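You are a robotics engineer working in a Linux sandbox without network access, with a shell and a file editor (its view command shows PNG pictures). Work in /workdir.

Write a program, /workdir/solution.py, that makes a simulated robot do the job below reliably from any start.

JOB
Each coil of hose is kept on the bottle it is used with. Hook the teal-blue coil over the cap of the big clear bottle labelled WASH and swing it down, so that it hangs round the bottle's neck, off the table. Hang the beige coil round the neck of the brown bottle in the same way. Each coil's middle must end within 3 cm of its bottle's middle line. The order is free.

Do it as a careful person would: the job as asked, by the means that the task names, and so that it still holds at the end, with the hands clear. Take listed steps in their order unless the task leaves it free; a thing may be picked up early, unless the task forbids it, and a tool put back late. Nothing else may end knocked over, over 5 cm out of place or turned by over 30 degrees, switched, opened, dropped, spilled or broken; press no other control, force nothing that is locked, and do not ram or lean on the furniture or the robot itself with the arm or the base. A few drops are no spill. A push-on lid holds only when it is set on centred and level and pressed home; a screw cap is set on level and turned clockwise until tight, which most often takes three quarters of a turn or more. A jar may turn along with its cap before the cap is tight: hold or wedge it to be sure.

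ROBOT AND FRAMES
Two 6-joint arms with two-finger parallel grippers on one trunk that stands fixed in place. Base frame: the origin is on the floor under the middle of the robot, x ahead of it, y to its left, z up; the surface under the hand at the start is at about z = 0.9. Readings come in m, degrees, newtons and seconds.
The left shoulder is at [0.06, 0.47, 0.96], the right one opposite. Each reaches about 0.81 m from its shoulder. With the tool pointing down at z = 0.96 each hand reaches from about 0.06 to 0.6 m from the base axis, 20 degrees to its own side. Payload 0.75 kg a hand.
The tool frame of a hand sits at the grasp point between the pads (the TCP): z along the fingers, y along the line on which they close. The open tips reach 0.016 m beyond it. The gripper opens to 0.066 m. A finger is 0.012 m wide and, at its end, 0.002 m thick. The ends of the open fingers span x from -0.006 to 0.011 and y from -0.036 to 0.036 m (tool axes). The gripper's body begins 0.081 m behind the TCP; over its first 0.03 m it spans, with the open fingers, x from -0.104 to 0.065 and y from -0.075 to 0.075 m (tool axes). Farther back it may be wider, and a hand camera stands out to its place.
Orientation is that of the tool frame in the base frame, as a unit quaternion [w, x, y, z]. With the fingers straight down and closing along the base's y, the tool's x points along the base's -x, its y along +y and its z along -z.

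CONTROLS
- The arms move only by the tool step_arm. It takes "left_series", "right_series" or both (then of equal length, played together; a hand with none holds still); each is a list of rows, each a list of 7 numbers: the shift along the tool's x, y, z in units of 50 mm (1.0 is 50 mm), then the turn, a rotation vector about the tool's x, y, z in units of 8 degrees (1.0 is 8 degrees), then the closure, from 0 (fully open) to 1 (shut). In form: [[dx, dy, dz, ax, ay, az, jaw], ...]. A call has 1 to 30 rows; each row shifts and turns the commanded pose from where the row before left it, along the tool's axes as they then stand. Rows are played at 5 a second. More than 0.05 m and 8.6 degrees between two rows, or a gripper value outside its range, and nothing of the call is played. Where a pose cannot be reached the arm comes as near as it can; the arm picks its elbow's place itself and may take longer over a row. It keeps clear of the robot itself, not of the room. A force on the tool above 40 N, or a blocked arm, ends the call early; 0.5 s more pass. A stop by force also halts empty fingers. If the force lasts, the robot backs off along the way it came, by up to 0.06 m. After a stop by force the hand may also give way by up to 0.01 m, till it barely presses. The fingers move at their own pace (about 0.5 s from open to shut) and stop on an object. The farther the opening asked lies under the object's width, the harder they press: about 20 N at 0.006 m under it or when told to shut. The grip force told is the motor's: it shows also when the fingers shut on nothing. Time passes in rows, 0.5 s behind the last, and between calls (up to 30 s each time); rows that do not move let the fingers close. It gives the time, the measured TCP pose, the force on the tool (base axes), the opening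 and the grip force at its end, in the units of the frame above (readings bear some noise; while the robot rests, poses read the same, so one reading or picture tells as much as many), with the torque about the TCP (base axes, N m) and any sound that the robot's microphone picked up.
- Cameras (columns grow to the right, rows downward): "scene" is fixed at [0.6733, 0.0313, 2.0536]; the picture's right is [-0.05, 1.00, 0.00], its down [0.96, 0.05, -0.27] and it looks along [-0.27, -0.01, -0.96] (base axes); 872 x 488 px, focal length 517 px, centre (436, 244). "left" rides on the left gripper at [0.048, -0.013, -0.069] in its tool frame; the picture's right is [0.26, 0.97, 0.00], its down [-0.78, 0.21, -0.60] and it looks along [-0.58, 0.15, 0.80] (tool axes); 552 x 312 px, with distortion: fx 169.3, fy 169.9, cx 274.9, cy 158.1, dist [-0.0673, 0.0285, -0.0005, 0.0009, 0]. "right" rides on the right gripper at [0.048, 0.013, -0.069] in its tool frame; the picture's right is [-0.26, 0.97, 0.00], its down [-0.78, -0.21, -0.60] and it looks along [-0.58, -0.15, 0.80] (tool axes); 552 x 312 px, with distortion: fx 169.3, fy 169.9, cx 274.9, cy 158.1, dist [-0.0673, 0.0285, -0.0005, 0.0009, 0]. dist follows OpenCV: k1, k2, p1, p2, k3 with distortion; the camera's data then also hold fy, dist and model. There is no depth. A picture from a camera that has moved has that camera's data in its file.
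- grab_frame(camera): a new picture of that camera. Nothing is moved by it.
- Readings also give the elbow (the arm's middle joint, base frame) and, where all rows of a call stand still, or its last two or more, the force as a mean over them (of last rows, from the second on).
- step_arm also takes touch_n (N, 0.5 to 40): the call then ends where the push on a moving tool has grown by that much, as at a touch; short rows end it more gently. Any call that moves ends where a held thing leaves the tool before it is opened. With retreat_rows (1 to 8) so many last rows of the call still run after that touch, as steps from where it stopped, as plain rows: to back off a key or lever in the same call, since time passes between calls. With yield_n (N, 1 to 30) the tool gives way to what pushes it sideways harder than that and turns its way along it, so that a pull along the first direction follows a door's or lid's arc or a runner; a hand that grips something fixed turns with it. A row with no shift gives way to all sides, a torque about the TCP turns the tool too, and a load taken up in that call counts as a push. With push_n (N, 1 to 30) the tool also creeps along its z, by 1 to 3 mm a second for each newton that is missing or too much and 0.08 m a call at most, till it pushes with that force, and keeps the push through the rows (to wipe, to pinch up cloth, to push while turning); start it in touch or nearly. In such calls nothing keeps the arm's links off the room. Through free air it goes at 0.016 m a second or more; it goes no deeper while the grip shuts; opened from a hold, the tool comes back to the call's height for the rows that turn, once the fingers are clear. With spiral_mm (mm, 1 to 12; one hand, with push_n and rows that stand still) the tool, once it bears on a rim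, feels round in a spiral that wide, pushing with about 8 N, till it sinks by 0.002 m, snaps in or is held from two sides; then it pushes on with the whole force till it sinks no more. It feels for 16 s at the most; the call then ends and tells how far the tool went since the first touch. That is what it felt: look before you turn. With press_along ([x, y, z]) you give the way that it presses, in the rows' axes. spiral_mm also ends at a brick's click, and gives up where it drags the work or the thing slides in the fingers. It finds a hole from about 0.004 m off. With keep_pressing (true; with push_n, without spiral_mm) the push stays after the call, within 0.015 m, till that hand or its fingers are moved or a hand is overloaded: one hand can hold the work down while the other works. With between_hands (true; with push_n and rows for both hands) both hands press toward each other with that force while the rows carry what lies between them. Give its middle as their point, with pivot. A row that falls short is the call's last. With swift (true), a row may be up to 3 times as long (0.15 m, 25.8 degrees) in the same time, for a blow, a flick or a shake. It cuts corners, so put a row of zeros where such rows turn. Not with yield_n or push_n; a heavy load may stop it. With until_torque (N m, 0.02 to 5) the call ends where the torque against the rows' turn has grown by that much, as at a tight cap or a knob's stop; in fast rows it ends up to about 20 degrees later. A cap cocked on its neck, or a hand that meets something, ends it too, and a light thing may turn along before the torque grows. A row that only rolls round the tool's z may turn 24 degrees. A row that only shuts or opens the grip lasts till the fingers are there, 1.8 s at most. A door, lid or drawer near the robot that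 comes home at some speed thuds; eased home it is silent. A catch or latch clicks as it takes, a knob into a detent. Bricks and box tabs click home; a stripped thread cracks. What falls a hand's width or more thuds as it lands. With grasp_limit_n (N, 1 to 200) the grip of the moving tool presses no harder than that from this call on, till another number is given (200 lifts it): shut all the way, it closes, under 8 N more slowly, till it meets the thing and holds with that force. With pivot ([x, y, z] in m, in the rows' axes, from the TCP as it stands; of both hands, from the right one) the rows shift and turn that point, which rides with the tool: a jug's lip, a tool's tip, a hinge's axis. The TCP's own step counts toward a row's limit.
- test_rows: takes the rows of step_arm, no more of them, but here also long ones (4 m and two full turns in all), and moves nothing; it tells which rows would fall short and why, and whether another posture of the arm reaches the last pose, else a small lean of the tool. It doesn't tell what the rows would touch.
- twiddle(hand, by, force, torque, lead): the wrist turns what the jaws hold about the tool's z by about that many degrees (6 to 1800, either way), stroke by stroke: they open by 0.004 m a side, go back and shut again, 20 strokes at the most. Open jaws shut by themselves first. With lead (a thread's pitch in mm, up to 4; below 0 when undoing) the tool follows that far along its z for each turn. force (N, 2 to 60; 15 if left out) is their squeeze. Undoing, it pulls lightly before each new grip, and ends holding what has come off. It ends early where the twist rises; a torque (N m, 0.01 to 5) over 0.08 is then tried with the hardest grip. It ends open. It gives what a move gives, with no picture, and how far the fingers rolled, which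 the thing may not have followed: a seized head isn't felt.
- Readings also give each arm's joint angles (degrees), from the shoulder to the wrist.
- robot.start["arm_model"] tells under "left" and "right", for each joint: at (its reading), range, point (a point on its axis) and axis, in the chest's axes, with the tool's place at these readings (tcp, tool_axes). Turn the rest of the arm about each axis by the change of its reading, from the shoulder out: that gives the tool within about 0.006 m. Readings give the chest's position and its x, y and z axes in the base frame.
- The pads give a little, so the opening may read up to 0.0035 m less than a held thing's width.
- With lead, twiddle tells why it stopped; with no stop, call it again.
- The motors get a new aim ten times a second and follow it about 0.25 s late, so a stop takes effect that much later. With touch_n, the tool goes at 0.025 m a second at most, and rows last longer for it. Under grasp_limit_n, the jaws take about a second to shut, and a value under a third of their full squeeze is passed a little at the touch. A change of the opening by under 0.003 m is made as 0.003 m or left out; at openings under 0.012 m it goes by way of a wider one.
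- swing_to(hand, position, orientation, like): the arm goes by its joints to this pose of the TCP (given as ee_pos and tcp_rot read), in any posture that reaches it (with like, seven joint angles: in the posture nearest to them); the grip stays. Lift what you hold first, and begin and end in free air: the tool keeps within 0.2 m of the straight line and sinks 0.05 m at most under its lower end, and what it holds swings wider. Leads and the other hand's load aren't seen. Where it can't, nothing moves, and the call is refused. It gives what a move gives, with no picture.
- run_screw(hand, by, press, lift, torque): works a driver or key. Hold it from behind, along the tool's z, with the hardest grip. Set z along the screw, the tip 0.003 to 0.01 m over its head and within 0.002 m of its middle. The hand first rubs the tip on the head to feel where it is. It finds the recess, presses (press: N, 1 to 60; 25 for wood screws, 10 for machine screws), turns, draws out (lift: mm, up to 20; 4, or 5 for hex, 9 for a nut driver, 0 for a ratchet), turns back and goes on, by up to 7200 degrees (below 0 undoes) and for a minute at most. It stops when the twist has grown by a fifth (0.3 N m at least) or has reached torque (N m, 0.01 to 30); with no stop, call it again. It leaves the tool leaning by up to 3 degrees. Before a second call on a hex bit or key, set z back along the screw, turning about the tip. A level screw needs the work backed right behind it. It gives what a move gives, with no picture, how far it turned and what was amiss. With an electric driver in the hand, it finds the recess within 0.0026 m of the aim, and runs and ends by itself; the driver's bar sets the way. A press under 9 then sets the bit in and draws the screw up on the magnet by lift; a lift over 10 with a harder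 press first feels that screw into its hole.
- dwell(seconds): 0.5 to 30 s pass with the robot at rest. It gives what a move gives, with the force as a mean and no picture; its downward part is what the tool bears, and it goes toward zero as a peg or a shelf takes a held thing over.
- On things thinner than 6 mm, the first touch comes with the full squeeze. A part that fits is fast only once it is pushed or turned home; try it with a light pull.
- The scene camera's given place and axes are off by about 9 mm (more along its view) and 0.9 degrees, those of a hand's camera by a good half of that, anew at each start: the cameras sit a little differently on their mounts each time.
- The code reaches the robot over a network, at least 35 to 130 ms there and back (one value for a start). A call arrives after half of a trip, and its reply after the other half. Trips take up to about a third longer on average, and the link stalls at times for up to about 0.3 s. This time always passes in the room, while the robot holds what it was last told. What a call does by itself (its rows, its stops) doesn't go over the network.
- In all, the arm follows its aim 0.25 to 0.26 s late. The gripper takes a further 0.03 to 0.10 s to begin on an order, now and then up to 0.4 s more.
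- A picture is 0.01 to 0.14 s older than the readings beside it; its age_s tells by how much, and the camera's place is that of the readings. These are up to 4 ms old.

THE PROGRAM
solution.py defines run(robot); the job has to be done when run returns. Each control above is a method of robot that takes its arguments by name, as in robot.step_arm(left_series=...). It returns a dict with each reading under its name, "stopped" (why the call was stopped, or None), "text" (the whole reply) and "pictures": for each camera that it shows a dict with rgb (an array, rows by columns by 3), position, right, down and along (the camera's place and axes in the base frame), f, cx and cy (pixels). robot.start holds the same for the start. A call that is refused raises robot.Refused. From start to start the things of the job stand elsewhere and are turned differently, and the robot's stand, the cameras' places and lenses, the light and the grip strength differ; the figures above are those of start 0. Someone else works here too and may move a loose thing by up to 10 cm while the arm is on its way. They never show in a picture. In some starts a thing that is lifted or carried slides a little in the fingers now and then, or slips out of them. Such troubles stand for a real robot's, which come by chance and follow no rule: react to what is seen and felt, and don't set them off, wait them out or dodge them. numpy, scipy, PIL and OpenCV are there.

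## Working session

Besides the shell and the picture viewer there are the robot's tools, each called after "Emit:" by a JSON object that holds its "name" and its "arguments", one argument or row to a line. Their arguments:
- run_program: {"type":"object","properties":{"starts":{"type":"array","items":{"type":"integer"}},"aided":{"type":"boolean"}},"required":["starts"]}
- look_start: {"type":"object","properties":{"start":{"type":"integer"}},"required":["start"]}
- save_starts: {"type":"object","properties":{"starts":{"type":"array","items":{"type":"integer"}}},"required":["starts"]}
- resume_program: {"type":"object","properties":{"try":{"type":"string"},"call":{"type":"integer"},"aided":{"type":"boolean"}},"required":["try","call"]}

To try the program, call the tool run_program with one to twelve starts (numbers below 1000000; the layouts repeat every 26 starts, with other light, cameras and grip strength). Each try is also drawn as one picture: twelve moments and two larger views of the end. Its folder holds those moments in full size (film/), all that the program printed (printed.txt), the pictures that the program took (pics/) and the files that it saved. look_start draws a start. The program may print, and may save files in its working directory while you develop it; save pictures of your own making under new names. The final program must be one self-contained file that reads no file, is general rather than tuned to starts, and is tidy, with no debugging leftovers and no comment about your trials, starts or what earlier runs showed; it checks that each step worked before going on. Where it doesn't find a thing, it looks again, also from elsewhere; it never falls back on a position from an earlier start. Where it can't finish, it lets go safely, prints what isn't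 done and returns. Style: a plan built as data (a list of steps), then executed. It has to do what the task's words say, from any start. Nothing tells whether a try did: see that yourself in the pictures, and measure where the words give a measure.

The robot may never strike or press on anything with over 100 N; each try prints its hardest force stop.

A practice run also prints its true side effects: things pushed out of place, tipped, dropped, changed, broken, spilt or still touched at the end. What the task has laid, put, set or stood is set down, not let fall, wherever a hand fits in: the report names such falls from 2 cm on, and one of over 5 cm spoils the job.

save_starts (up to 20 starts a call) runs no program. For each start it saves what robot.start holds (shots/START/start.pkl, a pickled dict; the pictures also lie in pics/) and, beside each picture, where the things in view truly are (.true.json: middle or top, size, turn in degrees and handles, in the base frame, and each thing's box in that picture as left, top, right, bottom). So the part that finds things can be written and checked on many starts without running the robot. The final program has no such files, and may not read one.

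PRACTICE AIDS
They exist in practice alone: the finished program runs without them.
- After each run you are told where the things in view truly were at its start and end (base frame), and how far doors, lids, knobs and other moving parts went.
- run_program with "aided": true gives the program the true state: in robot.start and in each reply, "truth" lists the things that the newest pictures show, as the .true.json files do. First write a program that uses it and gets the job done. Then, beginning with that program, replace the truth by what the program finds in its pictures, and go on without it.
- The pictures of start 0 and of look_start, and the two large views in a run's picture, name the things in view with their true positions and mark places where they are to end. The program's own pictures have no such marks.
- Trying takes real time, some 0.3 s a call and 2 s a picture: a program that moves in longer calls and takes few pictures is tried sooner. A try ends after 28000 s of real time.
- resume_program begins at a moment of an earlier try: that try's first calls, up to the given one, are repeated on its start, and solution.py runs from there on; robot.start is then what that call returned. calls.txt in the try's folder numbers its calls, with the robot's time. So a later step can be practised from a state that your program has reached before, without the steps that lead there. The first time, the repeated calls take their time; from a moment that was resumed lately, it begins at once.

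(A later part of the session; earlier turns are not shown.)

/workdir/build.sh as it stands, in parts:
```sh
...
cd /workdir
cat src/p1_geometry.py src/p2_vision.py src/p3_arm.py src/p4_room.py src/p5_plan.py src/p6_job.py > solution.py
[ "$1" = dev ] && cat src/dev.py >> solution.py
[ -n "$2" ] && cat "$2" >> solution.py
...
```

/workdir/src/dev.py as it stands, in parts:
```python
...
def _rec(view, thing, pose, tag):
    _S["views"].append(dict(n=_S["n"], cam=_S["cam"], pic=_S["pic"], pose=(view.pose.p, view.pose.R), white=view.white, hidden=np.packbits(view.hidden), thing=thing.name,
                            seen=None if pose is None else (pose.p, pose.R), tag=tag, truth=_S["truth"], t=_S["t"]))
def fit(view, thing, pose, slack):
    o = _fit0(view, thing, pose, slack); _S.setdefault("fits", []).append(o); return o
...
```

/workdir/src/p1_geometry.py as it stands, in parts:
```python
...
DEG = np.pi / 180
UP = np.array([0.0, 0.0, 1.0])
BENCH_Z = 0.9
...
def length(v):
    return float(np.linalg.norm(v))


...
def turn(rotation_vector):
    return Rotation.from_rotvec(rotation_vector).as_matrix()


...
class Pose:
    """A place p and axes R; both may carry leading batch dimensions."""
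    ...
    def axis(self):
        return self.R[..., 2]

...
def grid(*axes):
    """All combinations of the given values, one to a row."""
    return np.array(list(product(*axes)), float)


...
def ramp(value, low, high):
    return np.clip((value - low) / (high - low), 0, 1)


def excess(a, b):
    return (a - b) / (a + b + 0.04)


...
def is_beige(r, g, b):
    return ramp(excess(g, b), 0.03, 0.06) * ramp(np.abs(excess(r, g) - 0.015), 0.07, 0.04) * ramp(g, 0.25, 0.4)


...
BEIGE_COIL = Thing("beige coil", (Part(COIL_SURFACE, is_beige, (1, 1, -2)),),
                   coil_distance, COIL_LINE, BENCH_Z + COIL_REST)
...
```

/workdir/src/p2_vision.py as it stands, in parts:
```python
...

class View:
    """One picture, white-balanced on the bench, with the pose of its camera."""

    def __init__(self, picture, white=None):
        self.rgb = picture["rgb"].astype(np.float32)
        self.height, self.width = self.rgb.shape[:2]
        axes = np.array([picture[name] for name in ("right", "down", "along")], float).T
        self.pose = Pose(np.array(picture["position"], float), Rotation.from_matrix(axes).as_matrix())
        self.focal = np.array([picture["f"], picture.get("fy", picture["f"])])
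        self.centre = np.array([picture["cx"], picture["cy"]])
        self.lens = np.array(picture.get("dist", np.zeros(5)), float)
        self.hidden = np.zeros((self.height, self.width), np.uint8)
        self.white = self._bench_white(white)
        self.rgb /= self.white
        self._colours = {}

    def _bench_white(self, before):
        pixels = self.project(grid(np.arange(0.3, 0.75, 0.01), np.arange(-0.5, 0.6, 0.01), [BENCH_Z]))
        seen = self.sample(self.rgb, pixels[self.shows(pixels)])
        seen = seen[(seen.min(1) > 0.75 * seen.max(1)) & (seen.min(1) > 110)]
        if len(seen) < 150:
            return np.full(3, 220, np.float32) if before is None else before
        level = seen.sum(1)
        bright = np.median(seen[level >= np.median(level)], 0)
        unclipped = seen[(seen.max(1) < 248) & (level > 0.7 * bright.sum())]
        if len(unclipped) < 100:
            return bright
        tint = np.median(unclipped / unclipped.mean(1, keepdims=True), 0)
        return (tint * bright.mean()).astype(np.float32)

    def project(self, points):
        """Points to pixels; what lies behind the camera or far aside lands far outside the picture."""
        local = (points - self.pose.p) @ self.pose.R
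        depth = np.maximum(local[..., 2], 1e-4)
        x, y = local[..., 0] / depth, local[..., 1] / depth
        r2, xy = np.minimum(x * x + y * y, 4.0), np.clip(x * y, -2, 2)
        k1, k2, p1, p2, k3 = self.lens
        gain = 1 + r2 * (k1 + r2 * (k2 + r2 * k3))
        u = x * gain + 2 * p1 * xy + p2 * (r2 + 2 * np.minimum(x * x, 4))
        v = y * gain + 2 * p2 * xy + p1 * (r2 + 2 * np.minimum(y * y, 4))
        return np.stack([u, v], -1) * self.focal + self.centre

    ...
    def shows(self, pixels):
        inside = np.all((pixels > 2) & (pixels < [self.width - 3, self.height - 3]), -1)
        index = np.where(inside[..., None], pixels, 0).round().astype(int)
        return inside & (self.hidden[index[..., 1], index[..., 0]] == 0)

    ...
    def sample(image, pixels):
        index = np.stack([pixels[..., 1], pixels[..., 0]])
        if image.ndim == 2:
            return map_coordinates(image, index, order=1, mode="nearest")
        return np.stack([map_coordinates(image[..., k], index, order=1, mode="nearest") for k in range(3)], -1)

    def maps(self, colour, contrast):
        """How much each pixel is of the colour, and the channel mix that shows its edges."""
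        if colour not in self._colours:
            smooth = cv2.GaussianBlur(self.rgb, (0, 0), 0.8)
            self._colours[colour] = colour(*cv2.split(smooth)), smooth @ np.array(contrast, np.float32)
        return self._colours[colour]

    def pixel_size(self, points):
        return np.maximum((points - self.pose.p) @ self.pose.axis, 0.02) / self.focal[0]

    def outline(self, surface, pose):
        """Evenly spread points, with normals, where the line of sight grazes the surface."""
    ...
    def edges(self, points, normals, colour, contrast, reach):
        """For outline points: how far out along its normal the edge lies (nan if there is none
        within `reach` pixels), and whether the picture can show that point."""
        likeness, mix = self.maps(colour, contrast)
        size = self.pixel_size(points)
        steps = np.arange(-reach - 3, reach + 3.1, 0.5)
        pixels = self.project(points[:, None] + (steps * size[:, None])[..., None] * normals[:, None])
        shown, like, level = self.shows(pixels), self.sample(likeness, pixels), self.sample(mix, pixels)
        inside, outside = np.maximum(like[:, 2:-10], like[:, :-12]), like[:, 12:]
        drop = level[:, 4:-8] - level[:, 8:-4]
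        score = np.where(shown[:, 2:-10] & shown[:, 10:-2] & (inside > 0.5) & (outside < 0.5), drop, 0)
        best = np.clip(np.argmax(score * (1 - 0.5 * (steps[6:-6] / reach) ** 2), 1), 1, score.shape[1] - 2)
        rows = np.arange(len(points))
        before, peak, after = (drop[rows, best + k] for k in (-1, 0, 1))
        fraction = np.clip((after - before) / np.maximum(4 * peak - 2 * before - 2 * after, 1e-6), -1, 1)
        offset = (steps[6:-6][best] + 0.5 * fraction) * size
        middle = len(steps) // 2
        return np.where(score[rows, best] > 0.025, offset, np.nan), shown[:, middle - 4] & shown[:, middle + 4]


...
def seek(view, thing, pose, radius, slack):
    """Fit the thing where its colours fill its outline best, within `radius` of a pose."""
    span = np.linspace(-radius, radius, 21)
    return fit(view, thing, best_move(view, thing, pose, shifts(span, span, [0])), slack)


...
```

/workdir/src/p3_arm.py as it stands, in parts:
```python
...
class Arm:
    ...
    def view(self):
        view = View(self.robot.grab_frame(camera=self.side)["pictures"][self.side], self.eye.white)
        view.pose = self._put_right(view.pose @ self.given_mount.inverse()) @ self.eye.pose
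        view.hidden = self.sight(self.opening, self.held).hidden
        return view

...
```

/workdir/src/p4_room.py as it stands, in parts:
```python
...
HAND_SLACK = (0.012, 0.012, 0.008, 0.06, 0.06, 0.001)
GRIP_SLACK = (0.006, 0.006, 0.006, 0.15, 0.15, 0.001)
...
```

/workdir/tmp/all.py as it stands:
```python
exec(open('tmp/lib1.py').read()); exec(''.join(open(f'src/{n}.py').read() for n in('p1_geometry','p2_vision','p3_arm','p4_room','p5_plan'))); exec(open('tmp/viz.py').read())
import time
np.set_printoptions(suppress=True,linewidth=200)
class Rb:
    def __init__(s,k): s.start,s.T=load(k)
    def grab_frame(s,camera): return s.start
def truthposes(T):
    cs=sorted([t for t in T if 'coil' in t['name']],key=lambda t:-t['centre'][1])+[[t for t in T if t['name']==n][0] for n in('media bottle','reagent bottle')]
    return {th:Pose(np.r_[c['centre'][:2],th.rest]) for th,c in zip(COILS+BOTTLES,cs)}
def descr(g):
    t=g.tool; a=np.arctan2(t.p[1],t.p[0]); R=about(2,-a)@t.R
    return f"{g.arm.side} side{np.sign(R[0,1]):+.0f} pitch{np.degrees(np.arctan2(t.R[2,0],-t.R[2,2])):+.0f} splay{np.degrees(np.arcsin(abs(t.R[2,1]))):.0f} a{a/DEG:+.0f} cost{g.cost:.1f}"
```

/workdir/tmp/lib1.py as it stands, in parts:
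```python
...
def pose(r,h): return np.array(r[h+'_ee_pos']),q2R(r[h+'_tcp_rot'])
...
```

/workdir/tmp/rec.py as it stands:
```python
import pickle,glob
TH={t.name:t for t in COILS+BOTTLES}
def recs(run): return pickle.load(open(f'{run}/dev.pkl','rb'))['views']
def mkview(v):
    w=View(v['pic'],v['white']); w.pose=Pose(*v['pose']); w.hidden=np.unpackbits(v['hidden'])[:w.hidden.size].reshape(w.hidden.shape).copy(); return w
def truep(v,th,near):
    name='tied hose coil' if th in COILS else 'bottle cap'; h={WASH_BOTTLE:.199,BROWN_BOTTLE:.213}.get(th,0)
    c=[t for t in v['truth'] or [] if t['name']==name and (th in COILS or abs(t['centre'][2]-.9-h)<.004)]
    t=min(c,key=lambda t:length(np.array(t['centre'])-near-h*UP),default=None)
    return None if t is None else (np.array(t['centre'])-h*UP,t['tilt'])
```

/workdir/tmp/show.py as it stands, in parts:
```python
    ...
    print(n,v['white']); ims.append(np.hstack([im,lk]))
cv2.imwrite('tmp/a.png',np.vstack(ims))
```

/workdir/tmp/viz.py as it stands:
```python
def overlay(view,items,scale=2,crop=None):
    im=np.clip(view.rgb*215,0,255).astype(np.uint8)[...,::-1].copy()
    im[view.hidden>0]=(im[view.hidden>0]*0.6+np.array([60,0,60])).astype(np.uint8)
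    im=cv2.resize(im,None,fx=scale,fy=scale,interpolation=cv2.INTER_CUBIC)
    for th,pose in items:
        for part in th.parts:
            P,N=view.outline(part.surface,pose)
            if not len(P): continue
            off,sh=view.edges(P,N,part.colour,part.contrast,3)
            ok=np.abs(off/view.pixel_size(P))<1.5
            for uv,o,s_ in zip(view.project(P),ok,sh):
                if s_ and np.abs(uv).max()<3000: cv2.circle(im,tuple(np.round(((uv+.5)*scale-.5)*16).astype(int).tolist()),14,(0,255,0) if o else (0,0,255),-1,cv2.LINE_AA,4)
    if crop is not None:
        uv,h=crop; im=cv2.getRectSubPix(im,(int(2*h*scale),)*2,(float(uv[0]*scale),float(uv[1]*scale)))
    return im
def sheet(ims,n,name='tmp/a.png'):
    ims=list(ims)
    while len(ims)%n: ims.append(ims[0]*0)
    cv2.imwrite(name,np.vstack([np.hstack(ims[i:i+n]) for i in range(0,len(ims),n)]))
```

```bash
cd /workdir && cp src/p2_vision.py tmp/p2_old.py && python - <<'E'
def sub(f,a,b):
    s=open(f).read(); assert s.count(a)==1,(f,a,s.count(a)); open(f,'w').write(s.replace(a,b))
s=open('src/p2_vision.py').read()
a=s.index('class View:'); b=s.index('    def project(self, points):')
new='''class View:
    """One picture, white-balanced on the bench, with the pose of its camera.
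    The tint is best taken from a picture in which little hides the bench."""

    def __init__(self, picture, tint=None):
        raw = picture["rgb"].astype(np.float32)
        self.height, self.width = raw.shape[:2]
        axes = np.array([picture[name] for name in ("right", "down", "along")], float).T
        self.pose = Pose(np.array(picture["position"], float), Rotation.from_matrix(axes).as_matrix())
        self.focal = np.array([picture["f"], picture.get("fy", picture["f"])])
        self.centre = np.array([picture["cx"], picture["cy"]])
        self.lens = np.array(picture.get("dist", np.zeros(5)), float)
        self.hidden = np.zeros((self.height, self.width), np.uint8)
        level, own_tint = self._bench_light(raw)
        self.tint = own_tint if tint is None else tint
        self.rgb = self._balanced(cv2.GaussianBlur(raw, (0, 0), 0.8), level * self.tint)
        self._colours = {}

    def _bench_light(self, raw):
        pixels = self.project(grid(np.arange(0.3, 0.75, 0.01), np.arange(-0.5, 0.6, 0.01), [BENCH_Z]))
        seen = self.sample(raw, pixels[self.shows(pixels)])
        seen = seen[(seen.min(1) > 0.75 * seen.max(1)) & (seen.min(1) > 110)]
        level = np.percentile(seen.mean(1), 75) if len(seen) > 150 else 220
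        unburnt = seen[(seen.max(1) < 248) & (seen.mean(1) > 0.7 * level)]
        return level, np.median(unburnt / unburnt.mean(1, keepdims=True), 0) if len(unburnt) > 40 else np.ones(3)

    @staticmethod
    def _balanced(raw, white):
        """Where green is burnt out, a lack of blue is greater than it looks; where blue is, there is none."""
        r, g, b = cv2.split((raw / white).astype(np.float32))
        _, green_burnt, blue_burnt = cv2.split(ramp(raw, 244, 253))
        return cv2.merge([r, g, b - np.maximum(g - b, 0) * (1.5 * green_burnt * (1 - blue_burnt) - blue_burnt)])

'''
s=s[:a]+new+s[b:]
s=s.replace('''            smooth = cv2.GaussianBlur(self.rgb, (0, 0), 0.8)
            self._colours[colour] = colour(*cv2.split(smooth)), smooth @ np.array(contrast, np.float32)
''','''            self._colours[colour] = colour(*cv2.split(self.rgb)), self.rgb @ np.array(contrast, np.float32)
''')
open('src/p2_vision.py','w').write(s)
sub('src/p3_arm.py','self.eye.white)','self.eye.tint)')
sub('src/dev.py','white=view.white','white=view.tint')
E
cat > tmp/bench.py <<'E'
import sys
exec(open('tmp/all.py').read()); exec(open('tmp/rec.py').read())
OLD=len(sys.argv)>2 and sys.argv[2]=='old'
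if OLD: exec(open('tmp/p2_old.py').read())
rng=np.random.default_rng(0)
def boost(pic,m): return dict(pic,rgb=np.clip(pic['rgb']*np.array(m),0,255).astype(np.uint8))
res={}
COND={'plain':None,'280':(280,(1,1,1)),'320':(320,(1,1,1)),'290blue':(290,(.93,1,1.06)),'290warm':(290,(1.05,1,.95))}
for run in sorted(glob.glob(sys.argv[1])):
    k=int(run.split('start')[1]); rb=Rb(k); V=[v for v in recs(run) if v['cam']!='scene' and v['seen'] is not None]
    for v in V:
        th=TH[v['thing']]; ref=Pose(*v['seen']); tp=truep(v,th,ref.p)
        if tp is None or length(tp[0]-ref.p)>0.03: continue
        r=np.random.default_rng(v['n']); guess=Pose(ref.p+r.normal(size=3)*.003,turn(r.normal(size=3)*3*DEG)@ref.R) if v['tag']=='hand' else Pose(np.r_[ref.p[:2]+r.normal(size=2)*.008,th.rest])
        base=None
        for name,c in COND.items():
            st=rb.start['pictures'][v['cam']]; pic=v['pic']
            if c:
                L=np.percentile(pic['rgb'][:150].mean(2),75); m=np.maximum(c[0]/max(L,200)*np.array(c[1]),1)
                if L>250: continue
                st,pic=boost(st,m),boost(pic,m)
            w=View(pic,View(st).white if OLD else View(st).tint); w.pose=Pose(*v['pose']); w.hidden=np.unpackbits(v['hidden'])[:w.hidden.size].reshape(w.hidden.shape).copy()
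            s=fit(w,th,guess,GRIP_SLACK) if v['tag']=='hand' else seek(w,th,guess,0.03,HAND_SLACK)
            P=s.pose.p+th.seen_at*s.pose.axis
            if base is None: base=P; e=length(P-tp[0]-th.seen_at*UP)
            else: e=length(P-base)
            res.setdefault((th.name,v['tag'],name if k!=66 or v['cam']=='left' else 's66'),[]).append((s.support,s.score,e*1000))
for key in sorted(res):
    a=np.array(res[key]); print(f"{key[0][:5]} {key[1]:6} {key[2]:8} n={len(a):3d} sup med {np.median(a[:,0]):.2f} p10 {np.percentile(a[:,0],10):.2f} min {a[:,0].min():.2f} score min {a[:,1].min():.2f} err med {np.median(a[:,2]):.1f} p90 {np.percentile(a[:,2],90):.1f} max {a[:,2].max():.1f}")
E
(python tmp/bench.py 'runs/01[01]_*' old > tmp/s1.txt 2>&1 & python tmp/bench.py 'runs/01[01]_*' > tmp/s2.txt 2>&1; wait); echo OLD; grep beige tmp/s1.txt; echo NEW; cat tmp/s2.txt
```

```text
OLD
beige hand   280      n= 35 sup med 0.54 p10 0.44 min 0.10 score min 0.04 err med 3.2 p90 8.6 max 12.8
beige hand   290blue  n= 35 sup med 0.48 p10 0.04 min 0.00 score min 0.00 err med 7.1 p90 10.7 max 17.6
beige hand   290warm  n= 35 sup med 0.52 p10 0.45 min 0.37 score min 0.27 err med 3.3 p90 9.8 max 13.2
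beige hand   320      n= 35 sup med 0.47 p10 0.34 min 0.11 score min 0.06 err med 8.1 p90 11.8 max 14.1
beige hand   plain    n= 36 sup med 0.88 p10 0.70 min 0.29 score min 0.22 err med 4.4 p90 7.7 max 11.2
beige hand   s66      n= 30 sup med 0.45 p10 0.05 min 0.04 score min 0.01 err med 8.9 p90 19.7 max 21.8
beige locate 280      n= 18 sup med 0.64 p10 0.48 min 0.41 score min 0.34 err med 2.8 p90 7.4 max 10.6
beige locate 290blue  n= 18 sup med 0.48 p10 0.16 min 0.00 score min 0.00 err med 5.6 p90 11.8 max 14.1
beige locate 290warm  n= 18 sup med 0.61 p10 0.48 min 0.40 score min 0.33 err med 3.1 p90 7.3 max 10.9
beige locate 320      n= 18 sup med 0.51 p10 0.36 min 0.24 score min 0.20 err med 8.8 p90 15.3 max 15.6
beige locate plain    n= 18 sup med 0.96 p10 0.88 min 0.83 score min 0.68 err med 3.1 p90 6.8 max 9.3
beige locate s66      n=  8 sup med 0.55 p10 0.53 min 0.52 score min 0.42 err med 14.8 p90 24.9 max 25.4
NEW
WASH  locate 280      n= 10 sup med 0.82 p10 0.57 min 0.53 score min 0.53 err med 0.7 p90 4.0 max 4.8
WASH  locate 290blue  n= 10 sup med 0.62 p10 0.57 min 0.53 score min 0.53 err med 2.2 p90 4.3 max 4.8
WASH  locate 290warm  n= 10 sup med 0.89 p10 0.61 min 0.56 score min 0.56 err med 1.0 p90 3.5 max 5.0
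WASH  locate 320      n= 10 sup med 0.62 p10 0.54 min 0.49 score min 0.49 err med 3.0 p90 4.5 max 7.0
WASH  locate plain    n= 11 sup med 1.00 p10 0.93 min 0.91 score min 0.65 err med 8.9 p90 15.7 max 15.7
beige hand   280      n= 35 sup med 0.56 p10 0.46 min 0.33 score min 0.22 err med 2.7 p90 6.2 max 11.7
beige hand   290blue  n= 35 sup med 0.54 p10 0.11 min 0.00 score min 0.00 err med 3.9 p90 9.4 max 18.0
beige hand   290warm  n= 35 sup med 0.55 p10 0.43 min 0.17 score min 0.13 err med 2.6 p90 6.9 max 9.1
beige hand   320      n= 35 sup med 0.52 p10 0.44 min 0.39 score min 0.28 err med 4.9 p90 9.3 max 10.7
beige hand   plain    n= 36 sup med 0.86 p10 0.73 min 0.29 score min 0.21 err med 4.4 p90 7.1 max 11.1
beige hand   s66      n= 30 sup med 0.53 p10 0.41 min 0.30 score min 0.23 err med 7.2 p90 17.1 max 35.1
beige locate 280      n= 18 sup med 0.61 p10 0.52 min 0.39 score min 0.33 err med 3.7 p90 8.6 max 10.8
beige locate 290blue  n= 18 sup med 0.54 p10 0.25 min 0.00 score min 0.00 err med 6.2 p90 9.8 max 29.0
beige locate 290warm  n= 18 sup med 0.57 p10 0.44 min 0.43 score min 0.36 err med 5.1 p90 8.1 max 10.9
beige locate 320      n= 18 sup med 0.53 p10 0.38 min 0.35 score min 0.28 err med 6.8 p90 13.3 max 14.4
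beige locate plain    n= 18 sup med 0.93 p10 0.86 min 0.81 score min 0.70 err med 2.9 p90 6.7 max 9.3
beige locate s66      n=  8 sup med 0.58 p10 0.50 min 0.42 score min 0.34 err med 17.0 p90 20.6 max 23.1
teal- hand   280      n= 44 sup med 0.85 p10 0.70 min 0.42 score min 0.29 err med 0.2 p90 0.6 max 1.0
teal- hand   290blue  n= 44 sup med 0.83 p10 0.69 min 0.37 score min 0.25 err med 0.3 p90 1.1 max 1.8
teal- hand   290warm  n= 44 sup med 0.84 p10 0.68 min 0.37 score min 0.25 err med 0.3 p90 0.8 max 1.7
teal- hand   320      n= 44 sup med 0.83 p10 0.68 min 0.37 score min 0.25 err med 0.4 p90 1.1 max 4.6
teal- hand   plain    n= 44 sup med 0.86 p10 0.68 min 0.41 score min 0.27 err med 5.2 p90 7.7 max 10.2
teal- locate 280      n= 23 sup med 0.90 p10 0.84 min 0.71 score min 0.54 err med 0.1 p90 0.2 max 0.8
teal- locate 290blue  n= 23 sup med 0.90 p10 0.81 min 0.67 score min 0.50 err med 0.1 p90 0.3 max 2.2
teal- locate 290warm  n= 23 sup med 0.89 p10 0.81 min 0.69 score min 0.51 err med 0.1 p90 0.2 max 0.4
teal- locate 320      n= 23 sup med 0.89 p10 0.79 min 0.70 score min 0.52 err med 0.1 p90 0.5 max 2.3
teal- locate plain    n= 23 sup med 0.89 p10 0.84 min 0.69 score min 0.52 err med 5.0 p90 10.9 max 13.7
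```

```bash
cd /workdir && cat > tmp/show2.py <<'E'
exec(open('tmp/all.py').read()); exec(open('tmp/rec.py').read())
import sys
def boost(pic,m): return dict(pic,rgb=np.clip(pic['rgb']*np.array(m),0,255).astype(np.uint8))
ims=[]
for a in sys.argv[1:]:
    run,n,m=a.split(':'); m=eval(m); V=recs('runs/'+run); rb=Rb(int(run.split('start')[1]))
    v=[v for v in V if v['n']==int(n)][0]; th=TH[v['thing']]; pic=boost(v['pic'],m)
    w=View(pic,View(boost(rb.start['pictures'][v['cam']],m)).tint); w.pose=Pose(*v['pose']); w.hidden=np.unpackbits(v['hidden'])[:w.hidden.size].reshape(w.hidden.shape).copy()
    ref=Pose(*v['seen']); tp=truep(v,th,ref.p)
    s=fit(w,th,ref,GRIP_SLACK) if v['tag']=='hand' else seek(w,th,Pose(tp[0]),0.03,HAND_SLACK)
    print(a,w.tint.round(3),f"sup {s.support:.2f}",((s.pose.p-tp[0])*1000).round(1))
    uv=w.project(s.pose.p+th.seen_at*UP); uv=np.clip(uv,[140,110],[410,110]); sc=2
    lk,mix=w.maps(th.parts[0].colour,th.parts[0].contrast)
    big=lambda im:cv2.resize(im,None,fx=sc,fy=sc,interpolation=cv2.INTER_CUBIC)
    A=big(pic['rgb'][...,::-1].copy()); B=big(np.dstack([(lk*200).astype(np.uint8)]*3))
    P,N=w.outline(th.parts[0].surface,s.pose); off,sh=w.edges(P,N,th.parts[0].colour,th.parts[0].contrast,3); ok=np.abs(off/w.pixel_size(P))<1.5
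    for p,o,x in zip(w.project(P),ok,sh):
        if x: cv2.circle(B,tuple(((p+.5)*sc).round().astype(int).tolist()),2,(0,255,0) if o else (0,0,255),-1)
    ims.append(np.hstack([cv2.getRectSubPix(I,(560,440),(float(uv[0]*sc),float(uv[1]*sc))) for I in(A,B)]))
cv2.imwrite('tmp/a.png',np.vstack(ims))
E
grep "beige coil: \|in hand" runs/011_start76/dev.txt | cut -c1-60; python tmp/show2.py 011_start66:21:1 011_start66:29:1 011_start66:47:1
```

```text
    pic1 scene beige coil: score 0.94 (sup 0.94 shown 1.00 n
    pic9 in hand: score 0.54 (sup 0.86 shown 0.39 n 114) at 
    pic11 in hand: score 0.56 (sup 0.91 shown 0.37 n 116) at
    pic13 in hand: score 0.58 (sup 0.97 shown 0.36 n 121) at
    pic15 in hand: score 0.49 (sup 0.79 shown 0.38 n 101) at
    pic21 right beige coil: score 0.80 (sup 0.96 shown 0.69 
    pic22 scene aim by beige coil: True score 0.72 (sup 0.97
    pic23 right beige coil: score 0.82 (sup 0.99 shown 0.69 
    pic24 scene aim by beige coil: True score 0.72 (sup 0.96
    pic25 in hand: score 0.64 (sup 0.96 shown 0.45 n 144) at
    pic26 scene aim by beige coil: True score 0.75 (sup 1.00
    pic27 in hand: score 0.64 (sup 0.97 shown 0.44 n 143) at
    pic28 scene aim by beige coil: True score 0.84 (sup 0.95
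    pic29 in hand: score 0.62 (sup 0.92 shown 0.45 n 141) at
    pic30 scene aim by beige coil: True score 0.71 (sup 0.93
    pic31 in hand: score 0.64 (sup 0.95 shown 0.45 n 145) at
011_start66:21:1 [1.003 1.007 0.991] sup 0.60 [ -3.6  -9.7 -16.5]
011_start66:29:1 [1.003 1.007 0.991] sup 0.69 [ 0.3 -0.5 -2.6]
011_start66:47:1 [1.003 1.007 0.991] sup 0.39 [ 5.5 -0.5  8.9]
```

View /workdir/tmp/a.png

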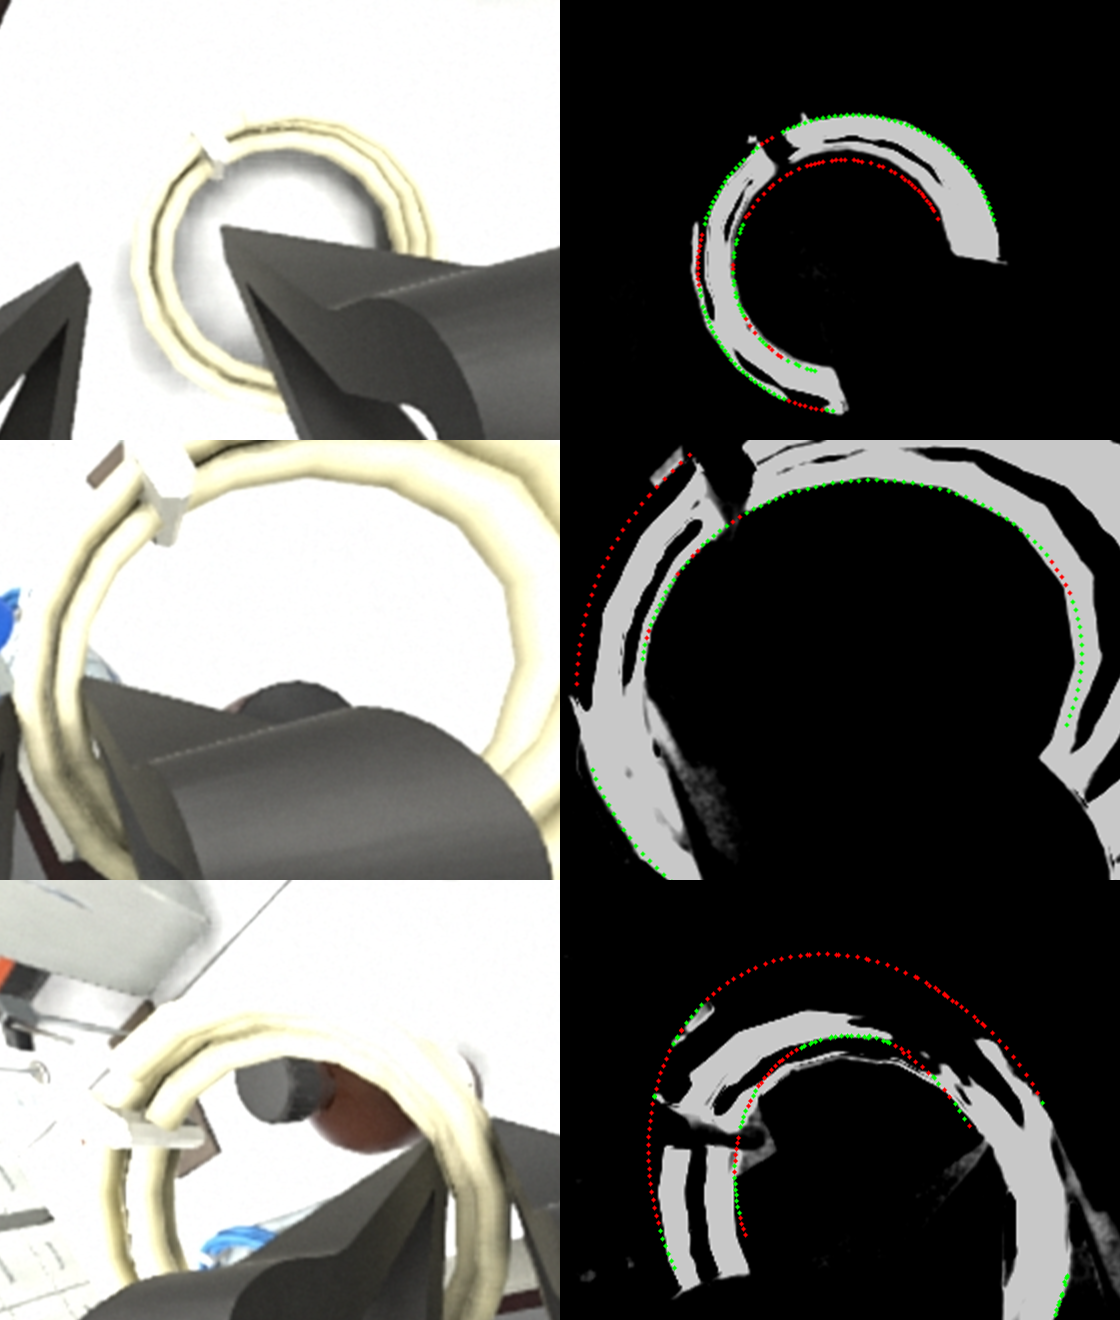

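```bash
cd /workdir && cat > tmp/bench2.py <<'E'
import sys,pickle,os
exec(open('tmp/all.py').read()); exec(open('tmp/rec.py').read())
def boost(pic,m): return dict(pic,rgb=np.clip(pic['rgb']*np.array(m),0,255).astype(np.uint8))
COND={'plain':None,'265':(265,(1,1,1)),'290':(290,(1,1,1)),'270blue':(270,(.93,1,1.06))}
def cases(names=('beige coil',)):
    out=[]
    for run in sorted(glob.glob('runs/01[01]_*')):
        k=int(run.split('start')[1]); rb=Rb(k); V=[v for v in recs(run) if v['cam']!='scene' and v['seen'] is not None and v['thing'] in names]
        for v in V:
            th=TH[v['thing']]; ref=Pose(*v['seen']); tp=truep(v,th,ref.p)
            if tp is None or length(tp[0]-ref.p)>0.03: continue
            s66=k==66 and v['cam']=='right'
            if s66 and v['n']>29 and v['tag']=='hand': ref=Pose(tp[0],ref.R)
            if s66 and v['tag']=='locate' and v['n'] not in(21,41,55): continue
            r=np.random.default_rng(v['n']); guess=Pose(ref.p+r.normal(size=3)*.003,turn(r.normal(size=3)*3*DEG)@ref.R) if v['tag']=='hand' else Pose(np.r_[ref.p[:2]+r.normal(size=2)*.008,th.rest+r.normal()*.004])
            for name,c in COND.items():
                st=rb.start['pictures'][v['cam']]; pic=v['pic']
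                if c:
                    L=np.percentile(pic['rgb'][:150].mean(2),75); m=np.maximum(c[0]/max(L,200)*np.array(c[1]),1)
                    if L>250: continue
                    st,pic=boost(st,m),boost(pic,m)
                out.append((v,th,'s66' if s66 else name,pic,View(st).tint,guess,Pose(tp[0],ref.R if v['tag']=='hand' else np.eye(3)) if s66 else ref))
    return out
def evaluate(C,label):
    res={}
    for v,th,name,pic,tint,guess,ref in C:
        w=View(pic,tint); w.pose=Pose(*v['pose']); w.hidden=np.unpackbits(v['hidden'])[:w.hidden.size].reshape(w.hidden.shape).copy()
        s=fit(w,th,guess,GRIP_SLACK) if v['tag']=='hand' else seek(w,th,guess,0.03,HAND_SLACK)
        d=s.pose.p-ref.p
        res.setdefault((v['tag'],name),[]).append((s.support,s.score,s.count,length(d[:2])*1000,abs(d[2])*1000,np.degrees(np.arccos(min(s.pose.axis@ref.axis,1)))))
    print(label)
    for key in sorted(res):
        a=np.array(res[key]); q=lambda i:f"{np.median(a[:,i]):.1f}/{np.percentile(a[:,i],90):.1f}"
        print(f"  {key[0]:6} {key[1]:8} n={len(a):2d} sup {np.median(a[:,0]):.2f}/{np.percentile(a[:,0],10):.2f} score {np.median(a[:,1]):.2f}/{np.percentile(a[:,1],10):.2f} cnt10 {np.percentile(a[:,2],10):.0f} xy {q(3)} z {q(4)} tilt {q(5)}",flush=True)
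E
cat > tmp/e1.py <<'E'
exec(open('tmp/bench2.py').read())
P=dict(T=9,boostmix=1,B=1.5)
_i0=View.__init__
def _init(s,picture,tint=None):
    _i0(s,picture,tint); raw=cv2.GaussianBlur(picture['rgb'].astype(np.float32),(0,0),0.8); s.burnt=ramp(raw[...,2],244,253)
    lv=s._bench_light(picture['rgb'].astype(np.float32))[0]; r,g,b=cv2.split((raw/(lv*s.tint)).astype(np.float32)); s.plain=np.float32(2)*(g-(b+np.maximum(g-b,0)*s.burnt))
View.__init__=_init
def edges(self, points, normals, colour, contrast, reach):
    likeness, mix = self.maps(colour, contrast)
    if not P['boostmix']: mix=self.plain
    size = self.pixel_size(points)
    steps = np.arange(-reach - 3, reach + 3.1, 0.5)
    pixels = self.project(points[:, None] + (steps * size[:, None])[..., None] * normals[:, None])
    shown, like, level = self.shows(pixels), self.sample(likeness, pixels), self.sample(mix, pixels)
    burnt=self.sample(self.burnt,pixels)>0.5; pl=self.sample(self.plain,pixels)
    inside, outside = np.maximum(like[:, 2:-10], like[:, :-12]), like[:, 12:]
    drop = level[:, 4:-8] - level[:, 8:-4]
    score = np.where(shown[:, 2:-10] & shown[:, 10:-2] & (inside > 0.5) & (outside < 0.5), drop, 0)
    doubt = burnt[:,12:] & (pl[:,4:-8]-pl[:,8:-4] < P['T']) & (steps[6:-6] < 0)
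    score = np.where(doubt,0,score)
    best = np.clip(np.argmax(score * (1 - 0.5 * (steps[6:-6] / reach) ** 2), 1), 1, score.shape[1] - 2)
    rows = np.arange(len(points))
    before, peak, after = (drop[rows, best + k] for k in (-1, 0, 1))
    fraction = np.clip((after - before) / np.maximum(4 * peak - 2 * before - 2 * after, 1e-6), -1, 1)
    offset = (steps[6:-6][best] + 0.5 * fraction) * size
    middle = len(steps) // 2
    found=score[rows, best] > 0.025
    return np.where(found, offset, np.nan), shown[:, middle - 4] & shown[:, middle + 4] & (found | ~(burnt[:,middle]&burnt[:,middle+4]))
View.edges=edges
C=cases()
for T,bm in eval(sys.argv[1]):
    P.update(T=T,boostmix=bm); evaluate(C,f"T={T} boostmix={bm}")
E
(python tmp/e1.py "[(0,0),(0.12,0)]" > tmp/s1.txt 2>&1 & python tmp/e1.py "[(0.2,0),(9,0)]" > tmp/s2.txt 2>&1; wait); cat tmp/s1.txt tmp/s2.txt
```

```text
T=0 boostmix=0
  hand   265      n=35 sup 0.74/0.55 score 0.51/0.38 cnt10 89 xy 0.5/2.4 z 0.7/5.8 tilt 1.9/6.2
  hand   270blue  n=35 sup 0.66/0.12 score 0.44/0.09 cnt10 24 xy 1.5/4.1 z 1.5/6.4 tilt 3.6/10.8
  hand   290      n=35 sup 0.68/0.58 score 0.45/0.39 cnt10 84 xy 1.1/4.7 z 1.3/7.5 tilt 3.8/10.0
  hand   plain    n=36 sup 0.90/0.74 score 0.62/0.51 cnt10 117 xy 0.2/1.1 z 0.1/1.1 tilt 0.5/1.7
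  hand   s66      n=27 sup 0.64/0.43 score 0.37/0.29 cnt10 58 xy 4.0/10.6 z 3.6/7.2 tilt 9.4/18.6
  locate 265      n=18 sup 0.73/0.67 score 0.62/0.55 cnt10 138 xy 0.2/0.5 z 1.3/2.6 tilt 2.7/5.1
  locate 270blue  n=18 sup 0.67/0.33 score 0.55/0.27 cnt10 59 xy 0.5/4.2 z 2.6/7.9 tilt 3.4/4.9
  locate 290      n=18 sup 0.67/0.53 score 0.55/0.42 cnt10 101 xy 0.6/2.8 z 3.1/6.3 tilt 3.7/4.9
  locate plain    n=18 sup 0.96/0.89 score 0.80/0.76 cnt10 182 xy 0.0/0.1 z 0.1/0.3 tilt 0.1/0.3
  locate s66      n= 3 sup 0.61/0.56 score 0.50/0.46 cnt10 102 xy 7.4/25.6 z 12.9/21.6 tilt 4.5/5.2
T=0.12 boostmix=0
  hand   265      n=35 sup 0.69/0.56 score 0.48/0.37 cnt10 80 xy 0.7/2.7 z 1.0/6.0 tilt 2.6/6.0
  hand   270blue  n=35 sup 0.70/0.13 score 0.45/0.09 cnt10 23 xy 1.4/4.1 z 1.6/6.3 tilt 3.7/10.0
  hand   290      n=35 sup 0.70/0.60 score 0.44/0.38 cnt10 78 xy 1.1/5.5 z 1.7/7.1 tilt 3.7/12.4
  hand   plain    n=36 sup 0.90/0.75 score 0.62/0.51 cnt10 118 xy 0.2/1.1 z 0.1/1.1 tilt 0.5/1.7
  hand   s66      n=27 sup 0.65/0.43 score 0.38/0.27 cnt10 61 xy 4.1/10.4 z 3.5/8.0 tilt 9.5/21.1
  locate 265      n=18 sup 0.79/0.67 score 0.66/0.55 cnt10 136 xy 0.2/0.5 z 1.0/2.5 tilt 2.7/5.2
  locate 270blue  n=18 sup 0.68/0.41 score 0.55/0.32 cnt10 77 xy 0.5/4.1 z 2.7/6.7 tilt 3.6/5.0
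  locate 290      n=18 sup 0.67/0.53 score 0.55/0.44 cnt10 101 xy 0.5/2.6 z 3.0/6.3 tilt 3.7/5.2
  locate plain    n=18 sup 0.96/0.89 score 0.80/0.76 cnt10 182 xy 0.0/0.1 z 0.1/0.3 tilt 0.1/0.3
  locate s66      n= 3 sup 0.60/0.55 score 0.49/0.46 cnt10 102 xy 7.4/25.6 z 12.6/21.5 tilt 4.3/5.1
T=0.2 boostmix=0
  hand   265      n=35 sup 0.77/0.60 score 0.49/0.41 cnt10 89 xy 0.6/2.0 z 1.0/5.3 tilt 2.7/6.2
  hand   270blue  n=35 sup 0.69/0.15 score 0.45/0.11 cnt10 28 xy 1.4/4.1 z 2.2/6.7 tilt 3.8/8.1
  hand   290      n=35 sup 0.72/0.62 score 0.47/0.37 cnt10 74 xy 1.2/5.8 z 1.5/7.4 tilt 3.7/13.3
  hand   plain    n=36 sup 0.90/0.75 score 0.62/0.51 cnt10 116 xy 0.2/1.1 z 0.1/0.9 tilt 0.4/1.7
  hand   s66      n=27 sup 0.68/0.46 score 0.39/0.29 cnt10 59 xy 4.0/9.0 z 3.6/7.4 tilt 8.5/16.6
  locate 265      n=18 sup 0.77/0.68 score 0.66/0.56 cnt10 137 xy 0.1/0.4 z 0.8/2.5 tilt 2.8/5.3
  locate 270blue  n=18 sup 0.69/0.40 score 0.56/0.31 cnt10 74 xy 0.4/4.1 z 2.7/4.6 tilt 3.7/5.1
  locate 290      n=18 sup 0.68/0.50 score 0.55/0.40 cnt10 94 xy 0.6/2.5 z 2.9/5.9 tilt 3.4/4.8
  locate plain    n=18 sup 0.96/0.89 score 0.80/0.76 cnt10 182 xy 0.0/0.1 z 0.1/0.3 tilt 0.1/0.3
  locate s66      n= 3 sup 0.61/0.59 score 0.50/0.49 cnt10 106 xy 7.3/25.7 z 12.7/21.7 tilt 4.4/5.7
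T=9 boostmix=0
  hand   265      n=35 sup 0.82/0.66 score 0.52/0.47 cnt10 99 xy 0.4/1.3 z 0.5/2.8 tilt 1.2/4.5
  hand   270blue  n=35 sup 0.83/0.14 score 0.51/0.10 cnt10 25 xy 0.5/3.4 z 0.5/2.4 tilt 1.7/6.4
  hand   290      n=35 sup 0.80/0.63 score 0.51/0.41 cnt10 88 xy 0.6/1.5 z 0.4/1.6 tilt 1.2/5.2
  hand   plain    n=36 sup 0.90/0.77 score 0.62/0.52 cnt10 118 xy 0.2/1.2 z 0.1/0.8 tilt 0.4/1.7
  hand   s66      n=27 sup 0.83/0.44 score 0.47/0.29 cnt10 67 xy 3.5/5.5 z 2.8/6.6 tilt 6.2/9.9
  locate 265      n=18 sup 0.88/0.81 score 0.71/0.64 cnt10 146 xy 0.1/0.4 z 0.5/1.4 tilt 0.6/2.3
  locate 270blue  n=18 sup 0.86/0.54 score 0.65/0.41 cnt10 89 xy 0.2/2.2 z 0.5/1.5 tilt 0.8/2.7
  locate 290      n=18 sup 0.83/0.73 score 0.65/0.51 cnt10 107 xy 0.3/0.6 z 0.8/1.6 tilt 1.3/4.3
  locate plain    n=18 sup 0.96/0.89 score 0.80/0.77 cnt10 182 xy 0.0/0.1 z 0.1/0.3 tilt 0.1/0.3
  locate s66      n= 3 sup 0.62/0.60 score 0.51/0.50 cnt10 108 xy 7.3/25.7 z 12.7/21.6 tilt 4.4/5.5
```

```bash
cd /workdir && python - <<'E'
s=open('src/p2_vision.py').read()
a=s.index('        self.rgb = self._balanced('); b=s.index('        self._colours = {}')
s=s[:a]+'''        smooth = cv2.GaussianBlur(raw, (0, 0), 0.8)
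        self.burnt = ramp(smooth[..., 2], 244, 253)
        self.rgb = (smooth / (level * self.tint)).astype(np.float32)
        self.rgb[..., 2] += self.burnt * (self.rgb.max(2) - self.rgb[..., 2])   # burnt-out white has no hue
'''+s[b:]
a=s.index('    @staticmethod\n    def _balanced'); b=s.index('    def project(self, points):')
s=s[:a]+s[b:]
def rep(a,b):
    global s
    assert s.count(a)==1,a; s=s.replace(a,b)
rep('''        within `reach` pixels), and whether the picture can show that point."""''','''        within `reach` pixels), and whether the picture can show that point.
        A pale thing may go on unseen where the picture is burnt out, so an edge there only pushes outward."""''')
rep('''        inside, outside = np.maximum(like[:, 2:-10], like[:, :-12]), like[:, 12:]
''','''        burnt = (self.sample(self.burnt, pixels) > 0.5) & (colour is is_beige)
        inside, outside = np.maximum(like[:, 2:-10], like[:, :-12]), like[:, 12:]
''')
rep('''        best = np.clip(np.argmax(score * (1''','''        score[burnt[:, 12:] & (steps[6:-6] < 0)] = 0
        best = np.clip(np.argmax(score * (1''')
rep('''        middle = len(steps) // 2
        return np.where(score[rows, best] > 0.025, offset, np.nan), shown[:, middle - 4] & shown[:, middle + 4]
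''','''        found, middle = score[rows, best] > 0.025, len(steps) // 2
        blind = ~found & burnt[:, middle] & burnt[:, middle + 4]
        return np.where(found, offset, np.nan), shown[:, middle - 4] & shown[:, middle + 4] & ~blind
''')
open('src/p2_vision.py','w').write(s)
E
cat > tmp/e2.py <<'E'
exec(open('tmp/bench2.py').read())
C=cases(); th=BEIGE_COIL
def setc(f):
    global is_beige
    is_beige=f; object.__setattr__(th.parts[0],'colour',f)
if sys.argv[1]=='a':
    evaluate(C,'no boost')
    for v,_,name,pic,tint,guess,ref in C:
        if name=='270blue' and v['tag']=='locate': print(v['n'],tint.round(3),(v['white']/v['white'].mean()).round(3))
else:
    setc(lambda r,g,b: ramp(excess(g,b)+0.015*ramp(g,.9,1),0.03,0.06)*ramp(np.abs(excess(r,g)-0.015)-0.04*ramp(g,.9,1),0.07,0.04)*ramp(g,.25,.4)); evaluate(C,'bright lenient')
E
(python tmp/e2.py a > tmp/s1.txt 2>&1 & python tmp/e2.py b > tmp/s2.txt 2>&1; wait); cat tmp/s1.txt tmp/s2.txt
```

```text
no boost
  hand   265      n=35 sup 0.80/0.63 score 0.51/0.41 cnt10 92 xy 0.5/2.0 z 0.6/2.8 tilt 1.4/4.8
  hand   270blue  n=35 sup 0.79/0.14 score 0.50/0.10 cnt10 26 xy 1.0/3.6 z 0.6/2.4 tilt 2.2/5.7
  hand   290      n=35 sup 0.78/0.60 score 0.49/0.39 cnt10 75 xy 0.8/3.7 z 0.5/2.2 tilt 1.4/7.5
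  hand   plain    n=36 sup 0.90/0.73 score 0.62/0.50 cnt10 114 xy 0.2/1.0 z 0.2/0.5 tilt 0.5/1.5
  hand   s66      n=27 sup 0.75/0.44 score 0.40/0.29 cnt10 64 xy 4.0/10.2 z 3.8/7.5 tilt 6.6/14.5
  locate 265      n=18 sup 0.79/0.66 score 0.65/0.51 cnt10 127 xy 0.2/0.3 z 0.5/2.1 tilt 0.7/3.6
  locate 270blue  n=18 sup 0.83/0.43 score 0.62/0.34 cnt10 74 xy 0.2/4.2 z 0.4/3.3 tilt 0.7/2.5
  locate 290      n=18 sup 0.75/0.57 score 0.59/0.42 cnt10 91 xy 0.4/1.5 z 1.0/3.4 tilt 2.1/4.4
  locate plain    n=18 sup 0.96/0.87 score 0.80/0.74 cnt10 180 xy 0.0/0.1 z 0.0/0.3 tilt 0.1/0.5
  locate s66      n= 3 sup 0.64/0.59 score 0.53/0.48 cnt10 104 xy 6.3/25.0 z 13.6/22.0 tilt 4.2/5.4
32 [1. 1. 1.] [0.918 1.002 1.081]
34 [1. 1. 1.] [0.918 1.002 1.08 ]
19 [0.945 1.011 1.044] [0.999 0.994 1.008]
21 [0.945 1.011 1.044] [0.998 0.994 1.008]
19 [0.947 1.016 1.033] [1.003 1.    0.997]
21 [0.939 1.006 1.057] [1.003 1.    0.997]
19 [0.953 0.999 1.048] [1.021 0.995 0.983]
21 [0.951 0.999 1.051] [1.019 0.997 0.984]
21 [0.955 1.001 1.046] [1.02  0.996 0.985]
23 [0.955 1.001 1.046] [1.018 0.996 0.986]
30 [0.907 1.004 1.089] [0.973 1.003 1.024]
32 [0.907 1.005 1.089] [0.973 1.003 1.024]
21 [0.927 1.012 1.061] [0.992 1.008 0.999]
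23 [0.927 1.013 1.061] [0.993 1.009 0.999]
23 [0.91  1.001 1.087] [0.958 0.996 1.046]
25 [0.91  1.001 1.087] [0.958 0.995 1.047]
21 [0.924 1.009 1.065] [0.984 1.005 1.011]
23 [0.93  1.008 1.06 ] [0.982 1.006 1.012]
bright lenient
  hand   265      n=35 sup 0.82/0.63 score 0.52/0.42 cnt10 99 xy 0.5/1.9 z 0.5/2.7 tilt 1.5/4.9
  hand   270blue  n=35 sup 0.80/0.16 score 0.50/0.11 cnt10 29 xy 0.9/3.4 z 0.7/2.3 tilt 2.1/5.8
  hand   290      n=35 sup 0.80/0.63 score 0.51/0.40 cnt10 78 xy 0.7/2.9 z 0.5/1.8 tilt 1.2/4.8
  hand   plain    n=36 sup 0.90/0.76 score 0.63/0.55 cnt10 118 xy 0.2/1.0 z 0.2/0.5 tilt 0.5/1.5
  hand   s66      n=27 sup 0.77/0.44 score 0.42/0.30 cnt10 64 xy 3.7/9.3 z 3.7/6.5 tilt 5.9/14.8
  locate 265      n=18 sup 0.83/0.74 score 0.67/0.57 cnt10 135 xy 0.1/0.3 z 0.4/1.6 tilt 0.7/3.0
  locate 270blue  n=18 sup 0.85/0.45 score 0.65/0.37 cnt10 82 xy 0.2/1.9 z 0.4/3.3 tilt 0.7/2.6
  locate 290      n=18 sup 0.78/0.60 score 0.62/0.46 cnt10 106 xy 0.3/1.0 z 0.7/4.1 tilt 1.6/4.2
  locate plain    n=18 sup 0.96/0.89 score 0.80/0.76 cnt10 179 xy 0.0/0.1 z 0.1/0.3 tilt 0.1/0.4
  locate s66      n= 3 sup 0.62/0.59 score 0.52/0.48 cnt10 104 xy 6.6/25.2 z 13.6/22.0 tilt 4.3/5.3
```

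```bash
cd /workdir && python - <<'E'
def sub(f,a,b):
    s=open(f).read(); assert s.count(a)==1,(f,a,s.count(a)); open(f,'w').write(s.replace(a,b))
sub('src/p1_geometry.py','''    return ramp(excess(g, b), 0.03, 0.06) * ramp(np.abs(excess(r, g) - 0.015), 0.07, 0.04) * ramp(g, 0.25, 0.4)
''','''    glare = ramp(g, 0.9, 1)
    return (ramp(excess(g, b) + 0.018 * glare, 0.03, 0.05) * ramp(g, 0.25, 0.4)
            * ramp(np.abs(excess(r, g) - 0.015) - 0.04 * glare, 0.07, 0.04))
''')
sub('src/p2_vision.py','np.arange(0.3, 0.75, 0.01), np.arange(-0.5, 0.6, 0.01), [BENCH_Z]))','np.arange(0.3, 0.75, 0.005), np.arange(-0.5, 0.6, 0.005), [BENCH_Z]))')
sub('src/p2_vision.py','seen.min(1) > 0.75 * seen.max(1)','seen.min(1) > 0.68 * seen.max(1)')
sub('src/p2_vision.py','if len(seen) > 150 else 220','if len(seen) > 500 else 220')
sub('src/p2_vision.py','seen.mean(1) > 0.7 * level','seen.mean(1) > 0.6 * level')
E
cat > tmp/e2.py <<'E'
exec(open('tmp/bench2.py').read())
C=cases(); evaluate(C,'now')
E
python tmp/e2.py > tmp/s1.txt 2>&1 &
python tmp/show2.py 011_start66:21:1 011_start66:23:1 011_start66:47:1; wait; cat tmp/s1.txt
```

```text
011_start66:21:1 [1.003 1.007 0.99 ] sup 0.56 [ -3.4  -1.9 -10. ]
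011_start66:23:1 [1.003 1.007 0.99 ] sup 0.73 [-3.8 -2.8 15.7]
011_start66:47:1 [1.003 1.007 0.99 ] sup 0.60 [ 5.4 -0.5  9. ]
now
  hand   265      n=35 sup 0.82/0.65 score 0.53/0.47 cnt10 100 xy 0.4/1.6 z 0.6/2.9 tilt 1.2/3.9
  hand   270blue  n=35 sup 0.85/0.68 score 0.52/0.46 cnt10 96 xy 0.9/2.1 z 0.6/2.3 tilt 1.9/4.6
  hand   290      n=35 sup 0.81/0.64 score 0.51/0.41 cnt10 84 xy 0.6/2.3 z 0.5/1.9 tilt 1.3/4.8
  hand   plain    n=36 sup 0.91/0.80 score 0.63/0.56 cnt10 121 xy 0.2/1.1 z 0.2/0.9 tilt 0.5/1.6
  hand   s66      n=27 sup 0.75/0.43 score 0.43/0.30 cnt10 63 xy 3.9/8.2 z 3.7/7.1 tilt 5.8/16.1
  locate 265      n=18 sup 0.85/0.75 score 0.70/0.60 cnt10 139 xy 0.2/0.5 z 0.5/1.6 tilt 0.7/3.0
  locate 270blue  n=18 sup 0.89/0.82 score 0.67/0.61 cnt10 130 xy 0.2/0.4 z 0.4/1.2 tilt 0.8/2.6
  locate 290      n=18 sup 0.82/0.61 score 0.64/0.45 cnt10 108 xy 0.3/0.6 z 0.9/2.1 tilt 1.5/5.3
  locate plain    n=18 sup 0.96/0.89 score 0.81/0.77 cnt10 179 xy 0.0/0.1 z 0.1/0.3 tilt 0.1/0.5
  locate s66      n= 3 sup 0.63/0.62 score 0.52/0.50 cnt10 109 xy 7.2/25.3 z 13.0/21.8 tilt 4.3/5.5
```

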